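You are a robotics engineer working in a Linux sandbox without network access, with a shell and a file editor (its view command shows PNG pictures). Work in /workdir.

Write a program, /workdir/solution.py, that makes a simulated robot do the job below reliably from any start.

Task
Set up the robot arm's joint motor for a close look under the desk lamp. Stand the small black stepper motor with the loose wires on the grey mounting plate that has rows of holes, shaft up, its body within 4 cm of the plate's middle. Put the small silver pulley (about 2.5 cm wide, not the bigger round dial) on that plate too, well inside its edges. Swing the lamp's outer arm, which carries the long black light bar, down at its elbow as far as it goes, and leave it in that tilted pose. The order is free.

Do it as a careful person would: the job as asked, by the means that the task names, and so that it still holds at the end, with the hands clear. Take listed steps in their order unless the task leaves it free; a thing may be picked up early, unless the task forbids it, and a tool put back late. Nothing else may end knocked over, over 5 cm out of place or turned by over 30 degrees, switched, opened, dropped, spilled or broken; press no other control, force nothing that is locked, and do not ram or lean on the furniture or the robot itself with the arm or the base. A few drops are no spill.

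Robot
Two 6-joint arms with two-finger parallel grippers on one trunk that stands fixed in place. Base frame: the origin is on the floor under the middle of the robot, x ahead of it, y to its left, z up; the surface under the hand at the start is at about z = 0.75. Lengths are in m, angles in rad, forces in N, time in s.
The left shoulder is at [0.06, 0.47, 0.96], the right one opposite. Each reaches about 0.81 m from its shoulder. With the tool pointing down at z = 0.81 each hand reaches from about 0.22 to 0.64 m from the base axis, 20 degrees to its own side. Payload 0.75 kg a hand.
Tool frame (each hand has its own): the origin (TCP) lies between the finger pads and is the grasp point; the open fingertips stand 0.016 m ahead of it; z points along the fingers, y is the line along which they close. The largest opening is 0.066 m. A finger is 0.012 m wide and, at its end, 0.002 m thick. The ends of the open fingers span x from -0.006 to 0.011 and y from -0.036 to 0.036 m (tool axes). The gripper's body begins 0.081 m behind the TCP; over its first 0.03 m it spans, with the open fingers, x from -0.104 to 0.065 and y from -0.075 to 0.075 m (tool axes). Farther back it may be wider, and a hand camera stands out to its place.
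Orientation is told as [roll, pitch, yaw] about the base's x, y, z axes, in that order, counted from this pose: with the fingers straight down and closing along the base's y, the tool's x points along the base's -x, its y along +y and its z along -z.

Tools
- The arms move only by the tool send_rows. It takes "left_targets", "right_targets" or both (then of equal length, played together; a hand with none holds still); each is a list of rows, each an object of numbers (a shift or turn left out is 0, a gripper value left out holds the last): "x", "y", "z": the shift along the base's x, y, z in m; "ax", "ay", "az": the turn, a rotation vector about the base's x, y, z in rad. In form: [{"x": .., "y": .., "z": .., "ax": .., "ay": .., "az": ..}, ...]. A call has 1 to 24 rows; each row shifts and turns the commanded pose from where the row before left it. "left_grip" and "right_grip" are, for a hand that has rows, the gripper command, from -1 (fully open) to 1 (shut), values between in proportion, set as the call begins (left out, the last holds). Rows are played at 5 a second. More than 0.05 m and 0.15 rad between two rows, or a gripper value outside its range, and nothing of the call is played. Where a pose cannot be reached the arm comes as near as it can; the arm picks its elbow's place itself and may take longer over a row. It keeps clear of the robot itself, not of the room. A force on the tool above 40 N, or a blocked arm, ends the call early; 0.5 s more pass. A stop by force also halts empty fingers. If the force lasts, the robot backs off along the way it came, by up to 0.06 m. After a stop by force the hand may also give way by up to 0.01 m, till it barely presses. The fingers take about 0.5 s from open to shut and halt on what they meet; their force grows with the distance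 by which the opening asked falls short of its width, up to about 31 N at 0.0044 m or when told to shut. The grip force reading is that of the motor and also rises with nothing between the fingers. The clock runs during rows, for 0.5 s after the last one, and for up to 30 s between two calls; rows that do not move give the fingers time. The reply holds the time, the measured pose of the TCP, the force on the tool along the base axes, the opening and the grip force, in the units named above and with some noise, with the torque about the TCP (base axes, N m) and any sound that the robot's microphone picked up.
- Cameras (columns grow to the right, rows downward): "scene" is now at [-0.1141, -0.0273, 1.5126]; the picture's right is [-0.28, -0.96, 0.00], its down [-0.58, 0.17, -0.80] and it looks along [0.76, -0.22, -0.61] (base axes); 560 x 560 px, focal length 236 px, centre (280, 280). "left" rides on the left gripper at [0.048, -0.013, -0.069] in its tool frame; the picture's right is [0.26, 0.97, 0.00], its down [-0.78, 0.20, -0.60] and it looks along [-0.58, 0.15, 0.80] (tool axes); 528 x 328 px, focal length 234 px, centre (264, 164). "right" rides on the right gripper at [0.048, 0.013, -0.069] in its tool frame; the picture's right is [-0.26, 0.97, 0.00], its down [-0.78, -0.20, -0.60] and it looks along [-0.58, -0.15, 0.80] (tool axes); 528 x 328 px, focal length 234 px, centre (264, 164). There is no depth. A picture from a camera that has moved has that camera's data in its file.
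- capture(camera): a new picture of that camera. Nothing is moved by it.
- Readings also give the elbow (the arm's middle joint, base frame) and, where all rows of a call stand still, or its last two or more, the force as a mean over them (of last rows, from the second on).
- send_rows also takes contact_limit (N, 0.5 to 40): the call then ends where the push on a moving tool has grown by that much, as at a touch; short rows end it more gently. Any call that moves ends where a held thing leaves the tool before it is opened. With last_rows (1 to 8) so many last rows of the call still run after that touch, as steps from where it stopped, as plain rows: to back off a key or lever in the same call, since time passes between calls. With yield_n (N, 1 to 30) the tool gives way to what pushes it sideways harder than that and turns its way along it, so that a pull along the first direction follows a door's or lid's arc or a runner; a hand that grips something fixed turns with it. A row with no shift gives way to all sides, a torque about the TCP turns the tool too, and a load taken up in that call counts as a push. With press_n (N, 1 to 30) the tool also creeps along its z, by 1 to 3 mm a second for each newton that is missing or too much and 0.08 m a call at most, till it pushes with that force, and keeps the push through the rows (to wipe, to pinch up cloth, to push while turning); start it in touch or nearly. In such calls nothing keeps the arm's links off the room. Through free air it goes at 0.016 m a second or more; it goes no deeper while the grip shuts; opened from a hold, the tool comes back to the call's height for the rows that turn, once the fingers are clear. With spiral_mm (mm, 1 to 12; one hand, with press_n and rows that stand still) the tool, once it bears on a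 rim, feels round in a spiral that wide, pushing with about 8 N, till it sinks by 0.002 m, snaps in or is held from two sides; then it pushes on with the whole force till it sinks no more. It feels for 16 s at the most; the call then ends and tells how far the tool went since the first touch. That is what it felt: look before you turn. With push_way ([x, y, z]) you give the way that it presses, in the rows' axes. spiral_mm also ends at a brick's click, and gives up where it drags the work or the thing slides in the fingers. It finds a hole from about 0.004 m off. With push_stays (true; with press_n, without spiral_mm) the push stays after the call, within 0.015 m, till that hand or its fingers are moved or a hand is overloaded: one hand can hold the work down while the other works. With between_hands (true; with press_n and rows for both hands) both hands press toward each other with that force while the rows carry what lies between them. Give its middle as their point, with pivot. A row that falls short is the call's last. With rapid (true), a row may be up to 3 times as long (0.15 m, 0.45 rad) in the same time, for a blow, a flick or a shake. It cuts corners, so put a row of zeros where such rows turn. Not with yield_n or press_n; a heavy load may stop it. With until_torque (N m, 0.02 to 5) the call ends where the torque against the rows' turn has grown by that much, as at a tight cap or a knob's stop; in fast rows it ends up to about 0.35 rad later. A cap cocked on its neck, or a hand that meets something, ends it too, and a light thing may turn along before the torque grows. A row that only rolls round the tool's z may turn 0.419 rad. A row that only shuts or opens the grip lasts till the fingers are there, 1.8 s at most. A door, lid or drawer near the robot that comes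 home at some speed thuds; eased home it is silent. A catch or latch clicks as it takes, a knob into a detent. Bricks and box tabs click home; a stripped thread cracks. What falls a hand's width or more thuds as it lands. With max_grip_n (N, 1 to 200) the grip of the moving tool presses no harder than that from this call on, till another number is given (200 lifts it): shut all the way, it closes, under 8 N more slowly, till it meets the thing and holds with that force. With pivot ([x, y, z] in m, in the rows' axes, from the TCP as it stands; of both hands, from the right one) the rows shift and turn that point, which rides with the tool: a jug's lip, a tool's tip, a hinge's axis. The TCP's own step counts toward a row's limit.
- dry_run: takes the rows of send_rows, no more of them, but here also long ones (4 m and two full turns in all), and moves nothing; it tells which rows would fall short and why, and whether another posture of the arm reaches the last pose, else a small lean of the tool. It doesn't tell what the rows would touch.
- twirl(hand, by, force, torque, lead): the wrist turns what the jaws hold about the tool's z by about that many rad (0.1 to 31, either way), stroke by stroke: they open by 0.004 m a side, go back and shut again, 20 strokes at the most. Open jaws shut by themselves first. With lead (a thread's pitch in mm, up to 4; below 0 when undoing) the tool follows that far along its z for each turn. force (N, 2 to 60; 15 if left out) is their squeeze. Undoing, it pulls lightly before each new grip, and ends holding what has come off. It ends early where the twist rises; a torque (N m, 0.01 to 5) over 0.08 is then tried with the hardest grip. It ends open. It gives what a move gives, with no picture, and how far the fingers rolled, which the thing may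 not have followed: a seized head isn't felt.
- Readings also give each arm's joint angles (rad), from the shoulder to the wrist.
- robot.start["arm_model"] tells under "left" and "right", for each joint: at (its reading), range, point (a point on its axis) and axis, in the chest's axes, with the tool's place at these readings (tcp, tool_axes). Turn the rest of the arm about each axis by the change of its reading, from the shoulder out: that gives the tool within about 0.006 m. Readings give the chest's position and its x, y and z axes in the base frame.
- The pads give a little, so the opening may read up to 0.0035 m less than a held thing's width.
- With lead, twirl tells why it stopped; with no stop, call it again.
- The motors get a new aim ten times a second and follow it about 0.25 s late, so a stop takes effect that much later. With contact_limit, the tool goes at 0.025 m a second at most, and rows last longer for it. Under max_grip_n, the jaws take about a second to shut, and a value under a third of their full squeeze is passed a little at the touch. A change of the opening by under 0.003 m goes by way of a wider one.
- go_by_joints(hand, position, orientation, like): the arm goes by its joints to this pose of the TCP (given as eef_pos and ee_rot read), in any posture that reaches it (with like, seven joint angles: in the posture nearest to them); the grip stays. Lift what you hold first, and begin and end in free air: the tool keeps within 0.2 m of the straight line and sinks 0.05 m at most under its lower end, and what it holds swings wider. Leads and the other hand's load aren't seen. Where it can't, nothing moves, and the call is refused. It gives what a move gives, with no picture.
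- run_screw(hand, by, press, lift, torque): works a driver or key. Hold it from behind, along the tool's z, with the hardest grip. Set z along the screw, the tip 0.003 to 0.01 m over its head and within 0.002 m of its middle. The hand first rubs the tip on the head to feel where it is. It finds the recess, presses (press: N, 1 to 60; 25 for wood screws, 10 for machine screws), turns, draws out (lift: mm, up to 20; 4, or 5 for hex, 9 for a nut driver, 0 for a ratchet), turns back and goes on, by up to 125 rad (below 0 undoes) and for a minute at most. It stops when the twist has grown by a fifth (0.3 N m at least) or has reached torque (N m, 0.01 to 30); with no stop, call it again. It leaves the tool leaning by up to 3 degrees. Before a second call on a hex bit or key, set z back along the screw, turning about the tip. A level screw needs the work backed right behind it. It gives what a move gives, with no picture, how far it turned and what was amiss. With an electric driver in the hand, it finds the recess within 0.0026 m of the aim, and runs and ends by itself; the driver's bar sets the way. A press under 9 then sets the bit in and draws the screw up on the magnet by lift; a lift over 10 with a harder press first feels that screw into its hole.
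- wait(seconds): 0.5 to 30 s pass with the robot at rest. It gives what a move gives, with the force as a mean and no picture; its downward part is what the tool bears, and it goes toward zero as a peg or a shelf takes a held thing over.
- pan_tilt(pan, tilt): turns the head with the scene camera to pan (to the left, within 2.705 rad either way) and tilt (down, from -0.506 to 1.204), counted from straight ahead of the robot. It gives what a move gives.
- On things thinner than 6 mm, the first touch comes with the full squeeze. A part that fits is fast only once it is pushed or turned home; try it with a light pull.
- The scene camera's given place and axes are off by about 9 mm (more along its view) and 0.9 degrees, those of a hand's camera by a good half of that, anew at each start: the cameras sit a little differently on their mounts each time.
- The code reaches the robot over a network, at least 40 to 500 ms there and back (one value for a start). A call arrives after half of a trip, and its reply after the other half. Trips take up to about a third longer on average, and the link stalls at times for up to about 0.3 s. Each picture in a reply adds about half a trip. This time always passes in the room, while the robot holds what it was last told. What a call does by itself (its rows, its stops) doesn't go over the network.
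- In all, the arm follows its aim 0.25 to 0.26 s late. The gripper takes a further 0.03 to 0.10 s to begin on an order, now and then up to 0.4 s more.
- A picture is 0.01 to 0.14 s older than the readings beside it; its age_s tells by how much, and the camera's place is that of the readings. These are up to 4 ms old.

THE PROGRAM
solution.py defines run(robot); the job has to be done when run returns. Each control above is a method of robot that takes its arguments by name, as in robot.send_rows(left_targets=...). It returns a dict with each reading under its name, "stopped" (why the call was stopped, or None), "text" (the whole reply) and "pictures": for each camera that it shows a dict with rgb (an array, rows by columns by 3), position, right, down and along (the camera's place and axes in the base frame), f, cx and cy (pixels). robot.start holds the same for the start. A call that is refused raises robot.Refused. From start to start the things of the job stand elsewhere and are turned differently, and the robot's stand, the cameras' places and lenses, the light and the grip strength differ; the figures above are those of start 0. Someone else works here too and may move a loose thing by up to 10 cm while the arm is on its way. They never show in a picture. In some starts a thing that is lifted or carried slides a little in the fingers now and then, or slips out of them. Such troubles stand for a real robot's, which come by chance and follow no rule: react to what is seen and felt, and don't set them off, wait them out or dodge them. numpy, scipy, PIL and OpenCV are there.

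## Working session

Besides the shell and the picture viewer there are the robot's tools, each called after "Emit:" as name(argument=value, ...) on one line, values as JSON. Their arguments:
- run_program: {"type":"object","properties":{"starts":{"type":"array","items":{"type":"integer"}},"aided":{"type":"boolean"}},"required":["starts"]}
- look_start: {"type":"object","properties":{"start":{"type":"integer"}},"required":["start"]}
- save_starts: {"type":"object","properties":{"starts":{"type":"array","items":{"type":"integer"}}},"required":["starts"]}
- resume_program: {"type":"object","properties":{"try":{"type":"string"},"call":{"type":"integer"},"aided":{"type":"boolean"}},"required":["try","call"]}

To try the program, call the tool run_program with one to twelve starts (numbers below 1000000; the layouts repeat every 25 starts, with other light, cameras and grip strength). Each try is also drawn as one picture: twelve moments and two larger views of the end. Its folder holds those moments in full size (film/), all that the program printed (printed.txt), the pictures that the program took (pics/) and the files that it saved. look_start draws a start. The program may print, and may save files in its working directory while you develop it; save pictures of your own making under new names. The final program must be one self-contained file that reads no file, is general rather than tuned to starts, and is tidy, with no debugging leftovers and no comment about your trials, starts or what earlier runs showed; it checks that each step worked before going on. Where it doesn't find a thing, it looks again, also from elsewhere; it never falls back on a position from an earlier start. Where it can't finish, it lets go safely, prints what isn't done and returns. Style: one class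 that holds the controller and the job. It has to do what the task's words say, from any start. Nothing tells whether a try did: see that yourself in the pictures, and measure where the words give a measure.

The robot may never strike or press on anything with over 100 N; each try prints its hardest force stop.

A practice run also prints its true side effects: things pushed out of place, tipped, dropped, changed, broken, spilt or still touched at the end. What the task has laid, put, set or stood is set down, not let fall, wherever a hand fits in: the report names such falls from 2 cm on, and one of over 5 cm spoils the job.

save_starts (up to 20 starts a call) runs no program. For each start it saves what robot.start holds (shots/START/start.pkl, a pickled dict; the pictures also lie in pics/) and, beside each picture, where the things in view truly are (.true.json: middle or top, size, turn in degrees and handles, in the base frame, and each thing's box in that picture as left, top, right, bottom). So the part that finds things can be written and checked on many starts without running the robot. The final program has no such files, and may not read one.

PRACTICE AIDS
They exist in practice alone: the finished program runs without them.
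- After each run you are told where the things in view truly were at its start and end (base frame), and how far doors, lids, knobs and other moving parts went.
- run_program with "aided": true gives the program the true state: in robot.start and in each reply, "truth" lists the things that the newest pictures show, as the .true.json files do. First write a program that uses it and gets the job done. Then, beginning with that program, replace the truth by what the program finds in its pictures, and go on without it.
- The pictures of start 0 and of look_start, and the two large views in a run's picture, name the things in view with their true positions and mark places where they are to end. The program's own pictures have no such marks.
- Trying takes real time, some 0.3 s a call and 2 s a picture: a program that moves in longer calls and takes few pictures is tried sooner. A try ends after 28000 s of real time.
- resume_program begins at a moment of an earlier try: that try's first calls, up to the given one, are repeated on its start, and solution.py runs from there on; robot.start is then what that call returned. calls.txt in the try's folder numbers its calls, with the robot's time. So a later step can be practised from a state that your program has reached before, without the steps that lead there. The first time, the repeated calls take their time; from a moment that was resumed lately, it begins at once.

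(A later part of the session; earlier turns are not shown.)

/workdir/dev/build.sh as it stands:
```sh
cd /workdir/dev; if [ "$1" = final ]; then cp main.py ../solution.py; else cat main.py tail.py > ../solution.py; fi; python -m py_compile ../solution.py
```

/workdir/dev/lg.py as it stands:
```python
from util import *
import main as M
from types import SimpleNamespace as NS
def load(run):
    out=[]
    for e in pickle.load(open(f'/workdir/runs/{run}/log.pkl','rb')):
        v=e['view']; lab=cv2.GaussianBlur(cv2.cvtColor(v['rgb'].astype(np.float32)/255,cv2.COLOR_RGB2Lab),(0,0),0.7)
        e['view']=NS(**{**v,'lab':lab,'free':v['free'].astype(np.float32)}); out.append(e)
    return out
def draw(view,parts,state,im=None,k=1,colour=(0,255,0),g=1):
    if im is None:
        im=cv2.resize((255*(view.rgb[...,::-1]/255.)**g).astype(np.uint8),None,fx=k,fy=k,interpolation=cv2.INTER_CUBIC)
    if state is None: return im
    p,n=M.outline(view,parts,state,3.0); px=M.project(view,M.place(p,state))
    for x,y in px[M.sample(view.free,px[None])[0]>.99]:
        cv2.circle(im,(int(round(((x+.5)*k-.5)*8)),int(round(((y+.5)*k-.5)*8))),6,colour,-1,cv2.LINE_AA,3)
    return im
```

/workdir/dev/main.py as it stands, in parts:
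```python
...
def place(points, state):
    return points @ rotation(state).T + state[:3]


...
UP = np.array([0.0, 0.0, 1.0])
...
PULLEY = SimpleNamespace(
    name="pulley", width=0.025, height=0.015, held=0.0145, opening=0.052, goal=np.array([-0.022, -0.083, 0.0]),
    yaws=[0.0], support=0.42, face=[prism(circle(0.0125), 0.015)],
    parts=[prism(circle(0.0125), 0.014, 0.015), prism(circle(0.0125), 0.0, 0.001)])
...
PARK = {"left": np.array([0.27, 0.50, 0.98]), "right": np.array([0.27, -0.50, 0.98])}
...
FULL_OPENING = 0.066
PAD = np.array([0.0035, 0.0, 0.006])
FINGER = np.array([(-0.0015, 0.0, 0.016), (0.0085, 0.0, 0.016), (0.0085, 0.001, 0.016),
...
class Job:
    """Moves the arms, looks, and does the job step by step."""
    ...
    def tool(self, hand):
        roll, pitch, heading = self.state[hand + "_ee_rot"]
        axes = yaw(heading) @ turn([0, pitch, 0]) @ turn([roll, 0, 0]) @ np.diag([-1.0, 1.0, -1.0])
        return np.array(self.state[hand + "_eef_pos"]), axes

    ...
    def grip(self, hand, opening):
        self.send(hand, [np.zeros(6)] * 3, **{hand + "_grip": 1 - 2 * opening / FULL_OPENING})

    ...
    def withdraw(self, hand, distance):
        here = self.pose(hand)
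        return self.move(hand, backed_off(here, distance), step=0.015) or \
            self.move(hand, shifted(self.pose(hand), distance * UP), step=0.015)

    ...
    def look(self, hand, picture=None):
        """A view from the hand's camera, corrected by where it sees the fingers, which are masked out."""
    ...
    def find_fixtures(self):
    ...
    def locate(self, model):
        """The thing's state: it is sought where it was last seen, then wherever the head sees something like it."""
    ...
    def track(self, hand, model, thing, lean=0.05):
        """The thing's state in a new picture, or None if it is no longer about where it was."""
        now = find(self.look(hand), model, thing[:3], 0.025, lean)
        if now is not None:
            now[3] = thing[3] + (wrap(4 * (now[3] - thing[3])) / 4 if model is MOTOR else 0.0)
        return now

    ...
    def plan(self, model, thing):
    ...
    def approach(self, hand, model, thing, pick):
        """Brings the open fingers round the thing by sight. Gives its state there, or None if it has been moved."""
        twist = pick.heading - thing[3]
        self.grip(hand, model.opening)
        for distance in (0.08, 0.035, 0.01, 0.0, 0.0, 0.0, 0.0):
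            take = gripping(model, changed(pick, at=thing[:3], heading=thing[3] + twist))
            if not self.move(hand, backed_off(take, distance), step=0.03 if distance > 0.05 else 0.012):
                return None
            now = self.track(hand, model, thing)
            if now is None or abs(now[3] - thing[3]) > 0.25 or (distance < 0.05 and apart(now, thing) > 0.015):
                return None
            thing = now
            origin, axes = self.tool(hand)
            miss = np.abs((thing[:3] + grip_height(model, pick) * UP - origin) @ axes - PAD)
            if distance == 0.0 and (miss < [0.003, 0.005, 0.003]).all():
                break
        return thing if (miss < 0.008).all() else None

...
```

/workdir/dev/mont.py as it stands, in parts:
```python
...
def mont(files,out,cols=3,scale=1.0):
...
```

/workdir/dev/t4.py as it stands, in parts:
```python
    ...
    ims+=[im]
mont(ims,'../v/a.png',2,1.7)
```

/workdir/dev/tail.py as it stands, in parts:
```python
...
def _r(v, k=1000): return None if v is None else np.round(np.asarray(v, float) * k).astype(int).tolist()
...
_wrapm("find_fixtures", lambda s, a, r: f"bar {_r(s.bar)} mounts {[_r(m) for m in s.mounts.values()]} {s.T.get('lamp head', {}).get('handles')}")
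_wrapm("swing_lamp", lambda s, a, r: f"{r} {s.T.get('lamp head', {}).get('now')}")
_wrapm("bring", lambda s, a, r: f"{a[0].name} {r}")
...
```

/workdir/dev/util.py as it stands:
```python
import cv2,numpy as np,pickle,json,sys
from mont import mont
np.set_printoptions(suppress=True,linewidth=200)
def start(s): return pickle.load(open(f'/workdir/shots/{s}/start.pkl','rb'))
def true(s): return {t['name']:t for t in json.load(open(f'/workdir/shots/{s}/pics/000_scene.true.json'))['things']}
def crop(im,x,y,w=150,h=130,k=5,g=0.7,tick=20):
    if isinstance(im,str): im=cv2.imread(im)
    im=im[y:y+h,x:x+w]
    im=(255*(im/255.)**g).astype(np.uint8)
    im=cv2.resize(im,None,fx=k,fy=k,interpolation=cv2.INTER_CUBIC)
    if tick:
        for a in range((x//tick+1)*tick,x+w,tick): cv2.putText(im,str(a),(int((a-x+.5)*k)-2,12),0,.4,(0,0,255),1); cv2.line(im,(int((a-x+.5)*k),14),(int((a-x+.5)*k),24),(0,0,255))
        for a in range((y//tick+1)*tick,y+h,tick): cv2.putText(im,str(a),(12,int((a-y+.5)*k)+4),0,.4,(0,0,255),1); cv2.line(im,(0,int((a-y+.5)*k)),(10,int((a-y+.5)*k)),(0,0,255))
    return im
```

```bash
cd /workdir && cat > dev/sum.sh <<'E'
for d in /workdir/runs/$1_start*; do echo "== $(basename $d)"; grep -E "plan|LOST|DROPPED|FAILED|STOPPED|SHORT|None|False|bar seen|Error|Trace" $d/dbg.txt | grep -v "true None$" | cut -c1-${2:-150}; grep -E "find .*-> None" $d/dbg.txt | grep "true None$" | cut -c1-150; done
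E
sh dev/sum.sh 011; for s in 6 4 5 7 8 10 11 12; do grep feel runs/011_start$s/dbg.txt | tail -1 | cut -c1-330;  grep fixtures runs/011_start$s/dbg.txt | cut -c1-60; grep confirm runs/011_start$s/dbg.txt | tail -1; done
```

```text
== 011_start10
  11.5 plan pulley right [407, -170, 747] h0.71 t0.30 -> [605, -181, 766] h0.49 t0.30 dry 0 
  45.8 plan motor left [392, 159, 746] h-0.63 t0.00 -> [410, 40, 750] h0.97 t0.00 dry 0 
  90.8 plan motor right [411, 37, 745] h0.95 t0.45 -> [625, -106, 766] h0.62 t0.45 dry 0 
 166.5 STOPPED stopped in row 2 (right hand): the force on the tool passed its limit at 40 N (the readings are from after the stop); the commanded pos
 175.5   bar seen at 69.0
== 011_start11
  10.8 plan pulley right [336, -297, 747] h0.56 t0.20 -> [595, -178, 766] h0.50 t0.20 dry 0 
  51.2 plan motor left [420, 130, 743] h-2.37 t0.00 -> [410, 40, 750] h-2.17 t0.00 dry 0 
  93.6 plan motor right [411, 48, 743] h0.97 t0.50 -> [630, -97, 766] h0.63 t0.50 dry 0 
 175.7   bar seen at 69.0
== 011_start12
  11.4 plan pulley right [372, -127, 746] h0.83 t0.30 -> [612, -175, 766] h0.49 t0.30 dry 0 
  57.1 plan motor left [451, 21, 741] h-1.47 t0.15 -> [410, 40, 750] h0.97 t0.15 dry 0 
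 105.3 plan motor right [414, 33, 747] h0.97 t0.50 -> [629, -95, 766] h0.63 t0.50 dry 0 
 189.6   bar seen at 69.0
== 011_start4
  11.8 plan pulley right [387, -264, 749] h0.56 t0.30 -> [627, -231, 766] h0.40 t0.30 dry 0 
  53.8 plan motor left [344, 143, 745] h0.47 t0.00 -> [410, 40, 750] h-2.17 t0.00 dry 0 
 110.0 plan motor right [404, 39, 744] h0.99 t0.45 -> [622, -144, 766] h0.58 t0.45 dry 0 
 210.8   bar seen at 43.0
== 011_start5
  11.9 plan pulley right [349, -182, 748] h0.78 t0.30 -> [604, -193, 766] h0.47 t0.30 dry 0 
  18.1   find pulley near [346, -175, 745] -> None sup 0.02 true ([285, -168, 750], 0)
  18.1 approach LOST
  22.0 plan pulley right [290, -176, 747] h0.91 t0.30 -> [604, -193, 766] h0.47 t0.30 dry 0 
  70.7 plan motor right [325, 79, 746] h1.28 t0.50 -> [631, -99, 766] h0.63 t0.50 dry 0 
 164.8   bar seen at 69.0
== 011_start6
  11.9 plan pulley right [240, -111, 749] h2.31 t0.40 -> [555, -158, 766] h0.56 t0.40 dry 25 
  59.6 plan motor left [229, 102, 748] h-1.69 t0.02 r-0.17 -> [387, 40, 750] h1.00 t0.02 dry 30 
 119.4 plan motor right [381, 19, 747] h0.98 t0.45 -> [574, -96, 766] h0.68 t0.45 dry 0 
 201.7   bar seen at 67.0
== 011_start7
  12.0 plan pulley right [443, -289, 747] h0.44 t0.30 -> [596, -162, 766] h0.52 t0.30 dry 0 
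  49.8 plan motor left [384, 168, 744] h-0.87 t0.00 -> [410, 40, 750] h0.97 t0.00 dry 0 
 101.0 plan motor right [420, 46, 742] h1.00 t0.45 -> [626, -97, 766] h0.63 t0.45 dry 0 
 189.8   bar seen at 67.0
== 011_start8
  12.2 plan pulley right [480, -264, 748] h0.46 t0.30 -> [601, -149, 766] h0.54 t0.30 dry 0 
  32.6 plan pulley right [477, -267, 748] h0.45 t0.30 -> [601, -149, 766] h0.54 t0.30 dry 0 
  45.5   find pulley near [479, -273, 783] -> None sup 0.39 true ([476, -278, 753], 25)
  45.5 STOPPED stopped in row 1 (right hand): the held thing left the tool; the commanded pose is now the measured one
  47.0 move r [544, -207, 804] h0.50 t0.30 e[-60, -62, 1] F[7.2, 3.9, 1.0] o0.0 FAILED
  47.0 carry DROPPED
  52.6 plan pulley right [490, -274, 747] h0.43 t0.30 -> [601, -149, 766] h0.54 t0.30 dry 0 
  94.1 plan motor left [290, 107, 748] h-1.17 t0.00 -> [410, 40, 750] h0.97 t0.00 dry 0 
 145.9 plan motor right [415, 34, 746] h0.97 t0.45 -> [624, -95, 766] h0.64 t0.45 dry 0 
 241.6   bar seen at 67.0
 193.8 feel True [550, -224, 1146] [3.3, 1.4, 2.1, 2.6, 1.8, 1.9, 2.1, 1.6, 2.2, 2.4, 2.2, 2.6, 1.9, 1.9, 2.1, 1.3, 0.6, 0.1, -0.1, -0.5] Fz 8.6 -> [586, -223, 1113]
   6.4 find_fixtures bar [499, -275, 1243, -7, 0, 0] mounts 
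 201.7 confirm motor True plate [571, -96, 766, -3] true [0.576, -0.097, 0.766]
 202.6 feel True [575, -253, 1160] [3.1, 2.4, 3.2, 2.2, 1.8, 2.5, 2.3, 2.7, 1.8, 2.6, 2.3, 2.5, 2.3, 2.2, 2.9, 1.5, 2.1, 2.6, 2.0, 1.7, 0.1, 0.0, -1.6] Fz 4.2 -> [619, -254, 1117]
   6.5 find_fixtures bar [545, -332, 1261, 6, 0, 0] mounts [
 210.8 confirm motor True plate [631, -149, 766, 4] true [0.626, -0.147, 0.766]
 156.6 feel True [599, -210, 1155] [3.1, 1.9, 1.7, 4.2, 1.7, 2.1, 1.7, 1.8, 2.8, 2.1, 1.7, 2.1, 1.5, 2.5, 1.9, 1.4, -0.2, -0.3, -0.2, -0.3] Fz 8.6 -> [638, -211, 1122]
   6.1 find_fixtures bar [537, -298, 1252, -6, 0, 0] mounts 
 164.8 confirm motor True plate [637, -100, 766, -5] true [0.626, -0.097, 0.766]
 181.3 feel True [610, -219, 1154] [2.2, 3.0, 4.5, 2.3, 2.4, 1.6, 2.2, 1.8, 2.2, 2.2, 1.3, 2.3, 1.3, 2.3, 1.0, 0.8, 0.0, -0.2, 0.0] Fz 9.5 -> [645, -216, 1120]
   6.4 find_fixtures bar [543, -272, 1246, 7, 0, 0] mounts [
 189.8 confirm motor True plate [634, -105, 766, 9] true [0.626, -0.097, 0.766]
 233.1 feel True [600, -221, 1154] [3.6, 1.4, 2.8, 3.9, 2.3, 2.7, 1.8, 2.1, 2.5, 2.1, 2.2, 1.7, 2.6, 2.0, 2.4, 1.3, 2.3, 1.2, -0.3, -0.6, 0.0, -0.2] Fz 7.6 -> [644, -218, 1115]
   6.2 find_fixtures bar [537, -266, 1251, -3, 0, 0] mounts 
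 241.6 confirm motor True plate [630, -95, 766, 1] true [0.626, -0.097, 0.766]
 167.5 feel True [594, -219, 1154] [2.4, 2.2, 2.7, 2.1, 2.0, 2.5, 2.7, 1.5, 1.5, 2.1, 2.5, 1.3, 2.0, 2.0, 2.2, 1.6, 2.4, 0.1, -0.2, 0.0] Fz 6.4 -> [629, -217, 1119]
   6.2 find_fixtures bar [534, -288, 1252, -13, 0, 0] mounts
 175.5 confirm motor True plate [632, -101, 766, -12] true [0.626, -0.097, 0.766]
 167.6 feel True [612, -211, 1145] [2.0, 1.9, 2.1, 2.3, 4.5, 1.9, 1.4, 2.0, 2.6, 2.3, 1.5, 2.3, 1.6, 0.1, -0.1, -0.4, 0.0] Fz 8.1 -> [642, -209, 1117]
   6.2 find_fixtures bar [538, -286, 1242, -5, 0, 0] mounts 
 175.7 confirm motor True plate [636, -95, 766, -4] true [0.626, -0.097, 0.766]
 181.8 feel True [589, -211, 1160] [4.0, 2.8, 2.1, 1.9, 3.1, 3.0, 1.1, 2.1, 2.5, 2.3, 1.7, 2.1, 1.2, 2.0, 3.8, 1.9, 2.5, 1.1, -0.4, -0.1, -0.3, 0.1] Fz 7.3 -> [633, -210, 1120]
   5.9 find_fixtures bar [541, -285, 1253, -14, 0, 0] mounts
 189.6 confirm motor True plate [634, -95, 766, -13] true [0.626, -0.097, 0.766]
```

```bash
cd /workdir && sed -n 1,52p runs/011_start8/dbg.txt | cut -c1-200; python - <<'E'
import json
for t in json.load(open('/workdir/shots/9/pics/000_scene.true.json'))['things']:
    if 'lamp' in t['name'] or 'large pulley' in t['name'] or 'stepper' in t['name']: print(t)
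E
sed -n 1,45p runs/011_start8/calls.txt | cut -c1-150
```

```text
   4.1 move l [270, 500, 980] h0.00 t0.00 e[0, 0, 8] F[0.6, -1.3, 7.1] o0.0661 
   6.2 move r [270, -500, 980] h0.00 t0.00 e[1, -2, 4] F[0.3, 0.5, 5.6] o0.0658 
   6.2   spots pulley [[475, -240, 750], [415, -579, 750], [768, 542, 750]] plate [623, -66, 766, 1]
   6.2   spots motor [[280, 145, 750], [590, 621, 750], [436, -622, 750]] plate [623, -66, 766, 1]
   6.2 find_fixtures bar [537, -266, 1251, -3, 0, 0] mounts [[3, 5, 4, -2, -3, 10], [-6, 2, -2, 5, 0, -4]] [[0.538, -0.229, 1.251]]
  12.2 move r [447, -256, 900] h0.51 t0.00 e[-1, 3, -3] F[-13.9, -8.0, -1.5] o0.0658 
  12.2   find pulley near [475, -240, 750] -> [480, -264, 748, 12, 12, -7] sup 0.87 true ([481, -268, 750], 0)
  12.2 plan pulley right [480, -264, 748] h0.46 t0.30 -> [601, -149, 766] h0.54 t0.30 dry 0 
  14.6 grip ('right', 0.052) 0.0518
  16.1 move r [443, -282, 840] h0.46 t0.30 e[1, -1, 2] F[12.7, 6.5, -6.0] o0.0518 
  16.1   find pulley near [480, -264, 748] -> [484, -267, 748, 74, 16, -12] sup 0.85 true ([481, -268, 750], 0)
  18.5 move r [469, -274, 800] h0.46 t0.30 e[0, 1, -1] F[-12.1, -5.2, 5.2] o0.0518 
  18.5   find pulley near [484, -267, 748] -> [484, -267, 748, 23, 18, -8] sup 0.86 true ([481, -268, 750], 0)
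  20.4 move r [481, -269, 778] h0.46 t0.30 e[0, 0, 1] F[-11.4, -4.6, 5.5] o0.0518 
  20.4   find pulley near [484, -267, 748] -> [484, -268, 749, -7, 15, -4] sup 0.88 true ([481, -268, 750], 0)
  22.0 move r [485, -268, 770] h0.46 t0.30 e[1, 0, 0] F[-12.4, -4.8, 4.8] o0.0518 
  22.0   find pulley near [484, -268, 749] -> [484, -269, 749, 49, 15, 0] sup 0.87 true ([481, -268, 750], 0)
  22.0 approach miss [1, 0, 0]
  24.0 grip ('right', 0.0) 0.02
  27.2 feel True [488, -267, 770] [0.0] Fz 8.7 -> [490, -266, 770]
  29.1 grip ('right', 0.052) 0.0521
  31.1 move r [451, -286, 841] h0.46 t0.31 e[-2, -1, 0] F[12.8, 5.3, -6.8] o0.0521 
  32.6 move r [458, -281, 900] h0.44 t0.00 e[0, 0, -1] F[-13.5, -7.0, -1.3] o0.0521 
  32.6   find pulley near [488, -267, 750] -> [477, -267, 748, 17, 11, -9] sup 0.87 true ([477, -271, 750], 0)
  32.6 plan pulley right [477, -267, 748] h0.45 t0.30 -> [601, -149, 766] h0.54 t0.30 dry 0 
  34.9 grip ('right', 0.052) 0.0521
  36.2 move r [440, -285, 839] h0.45 t0.30 e[0, 1, 1] F[13.1, 6.5, -5.8] o0.0521 
  36.2   find pulley near [477, -267, 748] -> [480, -270, 748, 52, 13, -5] sup 0.86 true ([477, -271, 750], 0)
  38.5 move r [465, -277, 800] h0.45 t0.30 e[1, 0, -1] F[-11.8, -4.3, 4.8] o0.0521 
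  38.5   find pulley near [480, -270, 748] -> [481, -271, 748, 24, 16, -7] sup 0.87 true ([477, -271, 750], 0)
  40.5 move r [477, -272, 778] h0.45 t0.30 e[-1, 0, 1] F[-9.8, -6.0, 4.4] o0.0521 
  40.5   find pulley near [481, -271, 748] -> [481, -271, 748, -61, 16, -6] sup 0.89 true ([477, -271, 750], 0)
  42.0 move r [482, -270, 770] h0.45 t0.30 e[-1, 1, 0] F[-16.3, -6.1, 9.9] o0.0521 
  42.0   find pulley near [481, -271, 748] -> [480, -271, 749, 78, 17, -2] sup 0.87 true ([477, -271, 750], 0)
  42.0 approach miss [0, -1, 0]
  44.1 grip ('right', 0.0) 0.0231
  45.5 move r [484, -269, 804] h0.46 t0.30 e[-2, -2, 0] F[-1.4, 0.1, -8.9] o0.0234 
  45.5   find pulley near [479, -273, 783] -> None sup 0.39 true ([476, -278, 753], 25)
  45.5 STOPPED stopped in row 1 (right hand): the held thing left the tool; the commanded pose is now the measured one
  47.0 move r [544, -207, 804] h0.50 t0.30 e[-60, -62, 1] F[7.2, 3.9, 1.0] o0.0 FAILED
  47.0 carry DROPPED
  48.9 grip ('right', 0.052) 0.0525
  51.0 move r [446, -288, 876] h0.45 t0.30 e[-1, -3, 6] F[13.4, 7.9, -5.1] o0.0525 
  52.6 move r [454, -283, 900] h0.44 t0.00 e[0, -1, -2] F[-13.7, -7.7, -1.2] o0.0525 
  52.6   find pulley near [484, -270, 750] -> [490, -274, 747, -4, 10, -8] sup 0.87 true ([490, -277, 750], 0)
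  52.6 plan pulley right [490, -274, 747] h0.43 t0.30 -> [601, -149, 766] h0.54 t0.30 dry 0 
  54.9 grip ('right', 0.052) 0.0525
  56.2 move r [452, -291, 839] h0.43 t0.30 e[1, 0, 3] F[13.7, 6.8, -5.4] o0.0525 
  56.2   find pulley near [490, -274, 747] -> [493, -276, 748, -17, 12, -3] sup 0.86 true ([490, -277, 750], 0)
  58.5 move r [477, -284, 800] h0.43 t0.30 e[0, 0, -2] F[-11.4, -5.6, 4.5] o0.0525 
  58.5   find pulley near [493, -276, 748] -> [493, -277, 748, -19, 16, -5] sup 0.85 true ([490, -277, 750], 0)
  60.4 move r [490, -279, 778] h0.43 t0.30 e[-1, 0, 0] F[-11.8, -5.0, 4.8] o0.0525 
{'name': 'stepper motor', 'centre': [0.372, -0.025, 0.766], 'size': [0.153, 0.061, 0.032], 'yaw': 14.0, 'tilt': 0, 'foot_top_z': [0.75, 0.781], 'box': [253, 345, 282, 381]}
{'name': 'large pulley', 'centre': [0.487, -0.308, 0.757], 'size': [0.025, 0.025, 0.015], 'yaw': -168.0, 'tilt': 0, 'foot_top_z': [0.75, 0.765], 'box': [332, 324, 339, 331]}
{'name': 'lamp head', 'centre': [0.559, -0.348, 1.253], 'handles': [[0.538, -0.279, 1.251]], 'moves': 'turns', 'axis': [0.0, -1.0, 0.0], 'pivot': [0.756, -0.399, 1.258], 'now': -25.0, 'shut_open': [-25.0, 25.0], 'box': [294, 172, 433, 206]}
1 4.1 s send_rows
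2 6.2 s send_rows
3 6.4 s capture
4 9.6 s dry_run
5 12.2 s send_rows
6 12.4 s capture
7 13.1 s dry_run
8 14.6 s send_rows
9 16.1 s send_rows
10 16.4 s capture
11 18.5 s send_rows
12 18.7 s capture
13 20.4 s send_rows
14 20.6 s capture
15 22.0 s send_rows
16 22.2 s capture
17 24.0 s send_rows
18 25.2 s send_rows
19 26.3 s send_rows
20 27.2 s send_rows
21 29.1 s send_rows
22 31.1 s send_rows
23 31.3 s dry_run
24 32.6 s send_rows
25 32.8 s capture
26 33.6 s dry_run
27 34.9 s send_rows
28 36.2 s send_rows
29 36.4 s capture
30 38.5 s send_rows
31 38.8 s capture
32 40.5 s send_rows
33 40.7 s capture
34 42.0 s send_rows
35 42.2 s capture
36 44.1 s send_rows
37 45.5 s send_rows
38 45.7 s capture
39 47.0 s send_rows
40 48.9 s send_rows
41 51.0 s send_rows
42 51.3 s dry_run
43 52.6 s send_rows
44 52.8 s capture
45 53.5 s dry_run
```

```bash
cd /workdir/dev && sed -n 52,66p ../runs/011_start8/dbg.txt | cut -c1-170; python - <<'E'
from lg import *
L=[e for e in load('011_start8') if e['kind']=='pulley']
ims=[]
for e in L:
    if e['t'] in (22.0,42.0,45.5) or 61<e['t']<69:
        im=draw(e['view'],M.PULLEY.parts,e['state'],k=3,g=.8); im=im[250:760,560:1160].copy(); cv2.putText(im,str(e['t']),(5,20),0,.7,(0,0,255),2); ims.append(im)
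mont(ims[:6],'../v/a.png',3,.75)
E
```

```text
  60.4 move r [490, -279, 778] h0.43 t0.30 e[-1, 0, 0] F[-11.8, -5.0, 4.8] o0.0525 
  60.4   find pulley near [493, -277, 748] -> [493, -278, 749, 32, 16, -5] sup 0.86 true ([490, -277, 750], 0)
  61.9 move r [495, -277, 770] h0.43 t0.30 e[1, 0, 1] F[-12.7, -4.9, 3.2] o0.0525 
  61.9   find pulley near [493, -278, 749] -> [493, -278, 749, 44, 17, -5] sup 0.87 true ([490, -277, 750], 0)
  61.9 approach miss [1, 0, 1]
  64.0 grip ('right', 0.0) 0.022
  65.3 move r [497, -277, 806] h0.43 t0.30 e[0, 0, -1] F[-0.8, -1.2, -9.4] o0.022 
  65.3   find pulley near [493, -278, 782] -> [494, -279, 781, -7, 5, -13] sup 0.89 true ([490, -279, 784], 0)
  67.8 move r [549, -211, 806] h0.48 t0.30 e[-2, 0, -1] F[-15.3, -8.8, 2.4] o0.022 
  67.8   find pulley near [545, -213, 782] -> [547, -211, 780, 11, 50, -17] sup 0.7 true ([541, -213, 783], 1)
  70.2 move r [601, -149, 809] h0.54 t0.30 e[-3, 1, 0] F[-22.5, -14.2, 1.2] o0.022 
  70.2   find pulley near [598, -148, 783] -> [597, -147, 783, 6, 48, -15] sup 0.63 true ([592, -150, 787], 1)
  70.2 carry foot [8, 0, 24]
  71.8 move r [601, -149, 799] h0.54 t0.30 e[3, -1, 0] F[-20.9, -13.1, 3.8] o0.0219 
  80.7 feel True [604, -150, 799] [2.3, 3.8, 1.3, 0.0, 3.3, 0.1] Fz 5.8 -> [609, -148, 788]
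```

View /workdir/v/a.png

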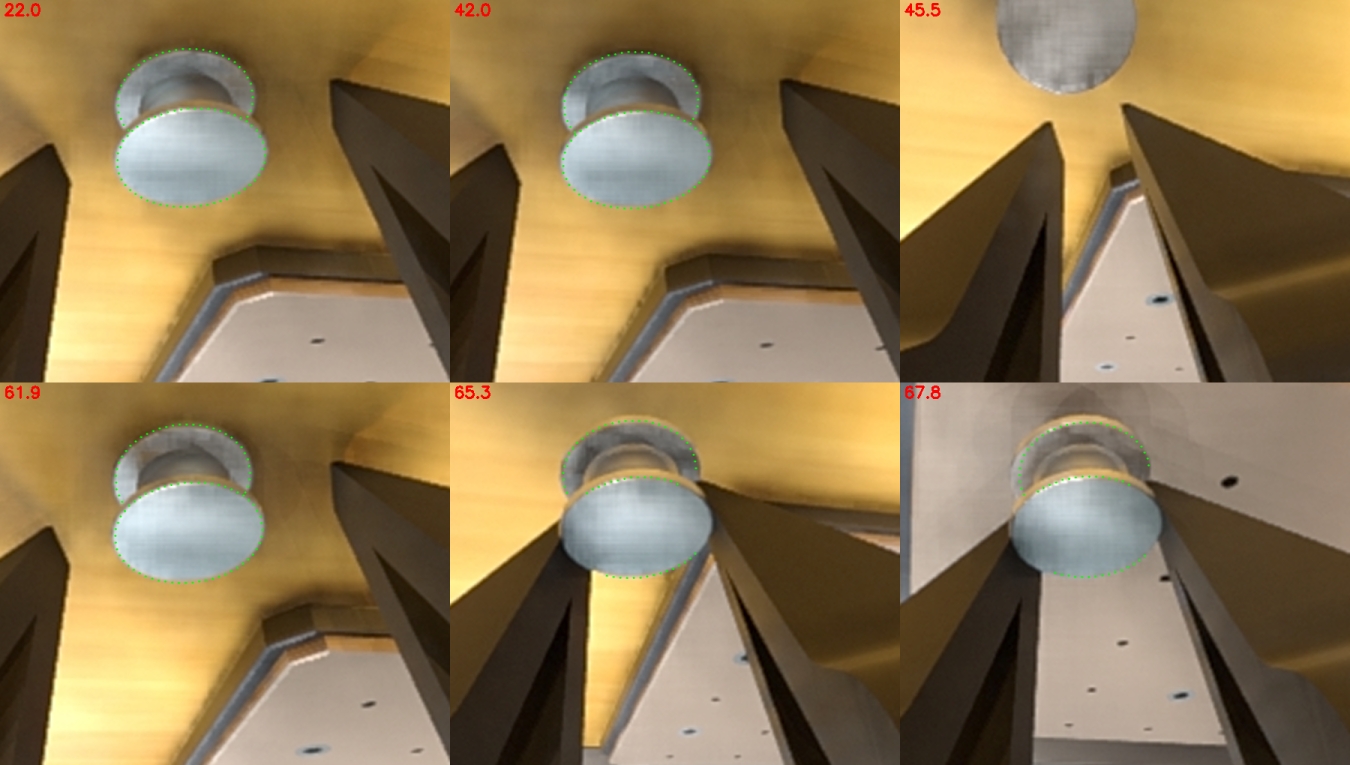

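```bash
cd /workdir && for d in runs/01[01]_start*; do echo "== $d"; grep -B2 -A2 "', 0.0)" $d/dbg.txt | grep -v "^--" | awk '/find/{sub(/near.*->/,""); print} /grip/{print}' | grep -A2 "find pulley" | grep -v motor | head -3 | cut -c1-120; done
```

```text
== runs/010_start0
  21.2   find pulley  [394, -66, 746, 29, -2, 14] sup 0.8 true ([390, -67, 750], 0)
  23.3 grip ('right', 0.0) 0.0239
  24.7   find pulley  [395, -67, 775, -24, -64, -21] sup 0.87 true ([389, -68, 781], 3)
== runs/010_start6
  23.8   find pulley  [249, -110, 751, 59, 14, 21] sup 0.85 true ([246, -109, 750], 0)
  25.6 grip ('right', 0.0) 0.0236
  26.8   find pulley  [250, -109, 785, 31, 22, 6] sup 0.89 true ([248, -109, 785], 0)
== runs/010_start9
  37.3   find pulley  [492, -368, 748, -21, -18, -2] sup 0.89 true ([489, -365, 750], 0)
  40.2 grip ('right', 0.0) 0.0
  42.1 grip ('right', 0.052) 0.0515
== runs/011_start10
  19.6   find pulley  [406, -163, 746, 4, -15, 6] sup 0.87 true ([404, -161, 750], 0)
  21.3 grip ('right', 0.0) 0.023
  22.5   find pulley  [405, -168, 776, -66, 60, -82] sup 0.84 true ([402, -166, 780], 4)
== runs/011_start11
  18.4   find pulley  [338, -300, 749, 24, 38, -2] sup 0.86 true ([336, -301, 750], 0)
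  20.2 grip ('right', 0.0) 0.0235
  21.4   find pulley  [340, -303, 785, -53, 3, -10] sup 0.93 true ([338, -304, 787], 2)
== runs/011_start12
  19.3   find pulley  [367, -125, 747, -61, 5, -29] sup 0.82 true ([367, -134, 750], 0)
  21.0 grip ('right', 0.0) 0.0234
  22.2   find pulley  [369, -130, 782, 37, -95, -34] sup 0.83 true ([367, -139, 786], 4)
== runs/011_start4
  21.9   find pulley  [393, -268, 747, -33, 21, -1] sup 0.86 true ([388, -268, 750], 0)
  24.2 grip ('right', 0.0) 0.0237
  25.6   find pulley  [394, -270, 781, -50, -7, -18] sup 0.9 true ([388, -271, 785], 1)
== runs/011_start5
  30.9   find pulley  [286, -165, 746, 19, -8, -17] sup 0.8 true ([285, -168, 750], 0)
  33.1 grip ('right', 0.0) 0.0235
  34.4   find pulley  [286, -163, 780, 66, 28, -54] sup 0.85 true ([284, -167, 786], 1)
== runs/011_start6
  24.7   find pulley  [250, -108, 752, -60, 9, 10] sup 0.84 true ([246, -109, 750], 0)
  26.5 grip ('right', 0.0) 0.0235
  27.7   find pulley  [251, -108, 785, 8, 21, 12] sup 0.9 true ([248, -110, 784], 1)
== runs/011_start7
  20.8   find pulley  [451, -285, 745, -12, 12, 35] sup 0.87 true ([447, -283, 750], 0)
  22.8 grip ('right', 0.0) 0.0237
  24.1   find pulley  [450, -282, 779, -15, 4, 112] sup 0.89 true ([445, -281, 784], 5)
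== runs/011_start8
  22.0   find pulley  [484, -269, 749, 49, 15, 0] sup 0.87 true ([481, -268, 750], 0)
  24.0 grip ('right', 0.0) 0.02
  29.1 grip ('right', 0.052) 0.0521
```

```bash
cd /workdir && grep -n -i "PAD\|held\|0.0035" dev/aided1.py | head; for s in 1 2 3 6 15 17; do grep -i -E "grip|open|miss" runs/008_start$s/printed.txt | head -4 | cut -c1-160; done; grep "0.0)" runs/011_start*/dbg.txt | cut -c1-90; grep -A12 " 37.3 " runs/010_start9/dbg.txt | cut -c1-150 | head -14
```

```text
269:        held = self.pose(hand)
270:        above = held.at[2] - t.at[2]
272:        ok = self.move(hand, shifted(held, UP * (z - held.at[2])), step=0.01, tag="lift")
opening 0.0238
opening 0.0345
opening 0.0235
opening 0.0342
opening 0.0345
opening 0.0238
opening 0.0349
opening 0.0349
opening 0.0
opening 0.0348
opening 0.0345
opening 0.0235
opening 0.0342
opening 0.0344
opening 0.0241
opening 0.0347
opening 0.0343
runs/011_start10/dbg.txt:  21.3 grip ('right', 0.0) 0.023
runs/011_start10/dbg.txt:  59.0 grip ('left', 0.0) 0.0344
runs/011_start10/dbg.txt: 104.4 grip ('right', 0.0) 0.0345
runs/011_start11/dbg.txt:  20.2 grip ('right', 0.0) 0.0235
runs/011_start11/dbg.txt:  66.8 grip ('left', 0.0) 0.0346
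runs/011_start11/dbg.txt: 107.0 grip ('right', 0.0) 0.035
runs/011_start12/dbg.txt:  21.0 grip ('right', 0.0) 0.0234
runs/011_start12/dbg.txt:  69.7 grip ('left', 0.0) 0.0342
runs/011_start12/dbg.txt: 118.7 grip ('right', 0.0) 0.0346
runs/011_start4/dbg.txt:  24.2 grip ('right', 0.0) 0.0237
runs/011_start4/dbg.txt:  71.8 grip ('left', 0.0) 0.0344
runs/011_start4/dbg.txt: 125.3 grip ('right', 0.0) 0.0346
runs/011_start5/dbg.txt:  33.1 grip ('right', 0.0) 0.0235
runs/011_start5/dbg.txt:  85.3 grip ('right', 0.0) 0.0348
runs/011_start6/dbg.txt:  26.5 grip ('right', 0.0) 0.0235
runs/011_start6/dbg.txt:  83.0 grip ('left', 0.0) 0.0357
runs/011_start6/dbg.txt: 132.5 grip ('right', 0.0) 0.0343
runs/011_start7/dbg.txt:  22.8 grip ('right', 0.0) 0.0237
runs/011_start7/dbg.txt:  65.2 grip ('left', 0.0) 0.0346
runs/011_start7/dbg.txt: 114.6 grip ('right', 0.0) 0.0345
runs/011_start8/dbg.txt:  24.0 grip ('right', 0.0) 0.02
runs/011_start8/dbg.txt:  44.1 grip ('right', 0.0) 0.0231
runs/011_start8/dbg.txt:  64.0 grip ('right', 0.0) 0.022
runs/011_start8/dbg.txt: 110.2 grip ('left', 0.0) 0.0343
runs/011_start8/dbg.txt: 160.8 grip ('right', 0.0) 0.0344
  37.3 move r [493, -368, 768] h0.25 t0.30 e[-1, 0, 1] F[-14.3, -1.6, 9.7] o0.0517 
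  37.3   find pulley near [492, -368, 747] -> [492, -368, 748, -21, -18, -2] sup 0.89 true ([489, -365, 750], 0)
  37.3 approach miss [-1, 0, 1]
  40.2 grip ('right', 0.0) 0.0
  42.1 grip ('right', 0.052) 0.0515
  44.3 move r [451, -371, 840] h0.25 t0.31 e[-3, -7, 0] F[12.1, 3.5, -6.2] o0.052 
  46.4 move r [463, -377, 900] h0.23 t0.00 e[1, -4, -1] F[-12.5, -1.6, -0.6] o0.052 
  46.4   find pulley near [494, -370, 750] -> [429, -370, 746, 3, -1, 0] sup 0.9 true ([432, -366, 750], 0)
  46.4 plan pulley right [429, -370, 746] h0.27 t0.30 -> [594, -233, 766] h0.42 t0.30
  49.5 grip ('right', 0.052) 0.052
  51.3 move r [390, -380, 838] h0.27 t0.30 e[-3, 2, 1] F[11.8, 1.9, -5.7] o0.052 
  51.3   find pulley near [429, -370, 746] -> [434, -365, 745, 29, -4, -11] sup 0.86 true ([432, -366, 750], 0)
  54.2 move r [418, -370, 797] h0.27 t0.30 e[2, 2, -1] F[-8.1, -3.7, 5.7] o0.052 
  54.2   find pulley near [434, -365, 745] -> [436, -368, 746, -17, -15, -17] sup 0.88 true ([432, -366, 750], 0)
```

```bash
cd /workdir && cat dev/main.py dev/tail.py > solution.py && cat >> solution.py <<'E'

def _work(self):
    for hand in PARK:
        self.look(hand, self.robot.start["pictures"][hand])
    self.find_fixtures()
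    for dx, held in ((0.0035, .0145), (-0.006, .0145), (0.007, .0145), (-0.003, .0145), (0.0, .0145), (0.005, .0145), (-0.009, .0145), (0.002, .012), (0.002, .018)):
        PAD[0] = dx; PULLEY.held = held
        for _ in range(3):
            thing = self.locate(PULLEY)
            hand, pick, drop = self.plan(PULLEY, thing)
            thing = self.approach(hand, PULLEY, thing, pick)
            if thing is not None: break
            self.withdraw(hand, 0.07)
        o, a = self.tool(hand); top0 = (thing[:3] + 0.014 * UP - o) @ a
        self.grip(hand, 0.0); op = self.state[hand + "_opening"]
        now = self.track(hand, PULLEY, thing, 0.15); o, a = self.tool(hand)
        print(dx, held, "flange", _r(top0, 1e4), "opening", op, "after", None if now is None else (_r((place(0.014 * UP, now) - o) @ a, 1e4), _r(now[4:])))
        self.grip(hand, 0.052); self.withdraw(hand, 0.06)
Job.work = _work
E
```

```text
(no output)
```

Emit:
run_program(starts=[8,10])

```text
start 8: the program ran to its end; ended at 168 s after 162 calls; force stops 0; side effects: none; picture: runs/012_start8/film.png
truly, at the start (base frame, m): stepper motor middle [0.325, 0.075, 0.766], turned -66.0 degrees; mounting plate top [0.626, -0.097, 0.766], turned -90.0 degrees; large pulley middle [0.481, -0.268, 0.757], turned -134.0 degrees; lamp head middle [0.559, -0.298, 1.253], turned to -25.0 degrees (shut -25.0, open 25.0); bolt middle [0.3, -0.62, 0.759], turned -10.0 degrees; nut middle [0.375, -0.615, 0.754], turned -90.0 degrees; bolt middle [0.29, -0.655, 0.759], turned 7.0 degrees; steel parts dish middle [0.36, 0.66, 0.771], turned -90.0 degrees; nut middle [0.385, -0.645, 0.754], turned -70.0 degrees
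truly, at the end (base frame, m): stepper motor middle [0.325, 0.075, 0.766], turned -66.0 degrees; mounting plate top [0.626, -0.097, 0.766], turned -90.0 degrees; large pulley middle [0.482, -0.25, 0.757], turned -141.0 degrees; lamp head middle [0.559, -0.298, 1.253], turned to -25.0 degrees (shut -25.0, open 25.0); mounting plate middle [0.626, -0.097, 0.758], turned -90.0 degrees; steel parts dish middle [0.36, 0.66, 0.771], turned -90.0 degrees; right arrow key middle [0.772, -0.256, 0.78], slid to -0.0 (shut 0.0, open 0.004); down arrow key middle [0.772, -0.237, 0.78], slid to -0.0 (shut 0.0, open 0.004); left arrow key middle [0.772, -0.218, 0.78], slid to -0.0 (shut 0.0, open 0.004); right ctrl key middle [0.772, -0.191, 0.78], slid to -0.0 (shut 0.0, open 0.004); menu key middle [0.772, -0.168, 0.78], slid to -0.0 (shut 0.0, open 0.004); up arrow key middle [0.791, -0.236, 0.782], slid to -0.0 (shut 0.0, open 0.004); system key middle [0.772, -0.144, 0.78], slid to -0.0 (shut 0.0, open 0.004); right shift key middle [0.791, -0.177, 0.782], slid to -0.0 (shut 0.0, open 0.004); right alt key middle [0.772, -0.12, 0.78], slid to -0.0 (shut 0.0, open 0.004); slash key middle [0.791, -0.141, 0.782], slid to -0.0 (shut 0.0, open 0.004)
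truly, parts that move: lamp head turns from -25 (shut) to 25 (open) degrees: -25 at the start, -25 to -25 on the way, -25 at the end; kitchen scale tare button slides from 0 (shut) to 2 (open) mm: -0 at the start, -0 to -0 on the way, -0 at the end; test disc turns from 0 (shut) to 360 (open) degrees: -0 at the start, -0 to -0 on the way, -0 at the end; right shift key slides from 0 (shut) to 4 (open) mm: -0 at the start, -0 to -0 on the way, -0 at the end; enter key slides from 0 (shut) to 4 (open) mm: -0 at the start, -0 to -0 on the way, -0 at the end; space key slides from 0 (shut) to 4 (open) mm: -0 at the start, -0 to -0 on the way, -0 at the end; page up key slides from 0 (shut) to 4 (open) mm: -0 at the start, -0 to -0 on the way, -0 at the end; right arrow key slides from 0 (shut) to 4 (open) mm: -0 at the start, -0 to -0 on the way, -0 at the end
0.0035 0.0145 flange [63, -3, 68] opening 0.0218 after ([67, -4, 69], [6, 8])
-0.006 0.0145 flange [-33, -4, 88] opening 0.0236 after ([-19, -7, 68], [27, -6])
0.007 0.0145 flange [78, 9, 63] opening 0.0212 after ([92, -4, 63], [14, -1])
-0.003 0.0145 flange [-16, -8, 81] opening 0.0236 after ([2, -5, 75], [-8, -15])
0.0 0.0145 flange [8, 4, 76] opening 0.0237 after ([18, -6, 56], [6, 1])
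0.005 0.0145 flange [68, 3, 53] opening 0.0216 after ([74, -6, 52], [-13, 7])
-0.009 0.0145 flange [-62, 0, 96] opening 0.0231 after ([-73, -5, 112], [26, -27])
0.002 0.012 flange [33, -4, 63] opening 0.0235 after ([48, -9, 61], [20, -5])
0.002 0.018 flange [29, -12, 93] opening 0.0234 after ([34, -5, 89], [0, -9])
Not done: pulley, motor, lamp

start 10: the program ran to its end; ended at 152 s after 172 calls; force stops 0; side effects: none; picture: runs/012_start10/film.png
truly, at the start (base frame, m): stepper motor middle [0.444, 0.139, 0.766], turned -37.0 degrees; mounting plate top [0.626, -0.097, 0.766], turned -90.0 degrees; large pulley middle [0.404, -0.161, 0.757], turned -74.0 degrees; lamp head middle [0.559, -0.298, 1.253], turned to -25.0 degrees (shut -25.0, open 25.0); bolt middle [0.3, -0.62, 0.759], turned -10.0 degrees; nut middle [0.375, -0.615, 0.754], turned -90.0 degrees; steel parts dish middle [0.36, 0.66, 0.771], turned -90.0 degrees; bolt middle [0.29, -0.655, 0.759], turned 7.0 degrees; nut middle [0.385, -0.645, 0.754], turned -70.0 degrees
truly, at the end (base frame, m): stepper motor middle [0.444, 0.139, 0.766], turned -37.0 degrees; mounting plate top [0.626, -0.097, 0.766], turned -90.0 degrees; large pulley middle [0.362, -0.13, 0.757], turned -77.0 degrees; lamp head middle [0.559, -0.298, 1.253], turned to -25.0 degrees (shut -25.0, open 25.0); steel parts dish middle [0.36, 0.66, 0.771], turned -90.0 degrees; mounting plate middle [0.626, -0.097, 0.758], turned -90.0 degrees; motor shaft middle [0.393, 0.161, 0.793], turned to 0.0 degrees (shut 0.0, open 360.0); kitchen scale tare button middle [0.284, 0.805, 0.769], slid to -0.0 (shut 0.0, open 0.002); kitchen scale middle [0.37, 0.86, 0.759], turned -90.0 degrees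; menu key middle [0.772, -0.168, 0.78], slid to -0.0 (shut 0.0, open 0.004); right ctrl key middle [0.772, -0.191, 0.78], slid to -0.0 (shut 0.0, open 0.004); space key middle [0.771, -0.048, 0.781], slid to -0.0 (shut 0.0, open 0.004); crumpled tissue middle [0.628, 0.347, 0.764]
truly, parts that move: lamp head turns from -25 (shut) to 25 (open) degrees: -25 at the start, -25 to -25 on the way, -25 at the end; kitchen scale tare button slides from 0 (shut) to 2 (open) mm: -0 at the start, -0 to -0 on the way, -0 at the end; motor shaft turns from 0 (shut) to 360 (open) degrees: 0 at the start, 0 to 0 on the way, 0 at the end; test disc turns from 0 (shut) to 360 (open) degrees: -0 at the start, -0 to -0 on the way, -0 at the end; down arrow key slides from 0 (shut) to 4 (open) mm: -0 at the start, -0 to -0 on the way, -0 at the end; right arrow key slides from 0 (shut) to 4 (open) mm: -0 at the start, -0 to -0 on the way, -0 at the end; space key slides from 0 (shut) to 4 (open) mm: -0 at the start, -0 to -0 on the way, -0 at the end; right shift key slides from 0 (shut) to 4 (open) mm: -0 at the start, -0 to -0 on the way, -0 at the end
0.0035 0.0145 flange [35, 2, 59] opening 0.0237 after ([40, -5, 47], [-40, -48])
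-0.006 0.0145 flange [-41, -3, 86] opening 0.0236 after ([-38, -17, 96], [7, 8])
0.007 0.0145 flange [78, 3, 60] opening 0.0216 after ([88, -17, 61], [-29, 8])
-0.003 0.0145 flange [-26, 2, 82] opening 0.0233 after ([-26, -20, 72], [10, 22])
0.0 0.0145 flange [4, 1, 72] opening 0.0236 after ([2, -15, 67], [-20, -21])
0.005 0.0145 flange [34, -8, 64] opening 0.0232 after ([33, -13, 68], [39, -58])
-0.009 0.0145 flange [-58, 1, 95] opening 0.0228 after ([-75, -14, 107], [-11, -2])
0.002 0.012 flange [17, -7, 64] opening 0.0237 after ([19, -17, 42], [13, -30])
0.002 0.018 flange [28, -3, 89] opening 0.0233 after ([36, -15, 112], [36, -67])
Not done: pulley, motor, lamp
```

```bash
cd /workdir/dev && sed -i 's/^PAD = np.array(\[0.0035, 0.0, 0.006\])/PAD = np.array([0.0, 0.0, 0.006])/; s/(miss < \[0.003, 0.005, 0.003\])/(miss < [0.0025, 0.005, 0.003])/' main.py && sed -i "s/{s.T.get('lamp head', {}).get('now')}/{[s.T.get('lamp head', {}).get(k) for k in ('now', 'centre', 'pivot')]}/" tail.py && sh build.sh && grep -n "^PAD\|0.0025, 0.005" main.py
```

```text
89:PAD = np.array([0.0, 0.0, 0.006])
763:            if distance == 0.0 and (miss < [0.0025, 0.005, 0.003]).all():
```

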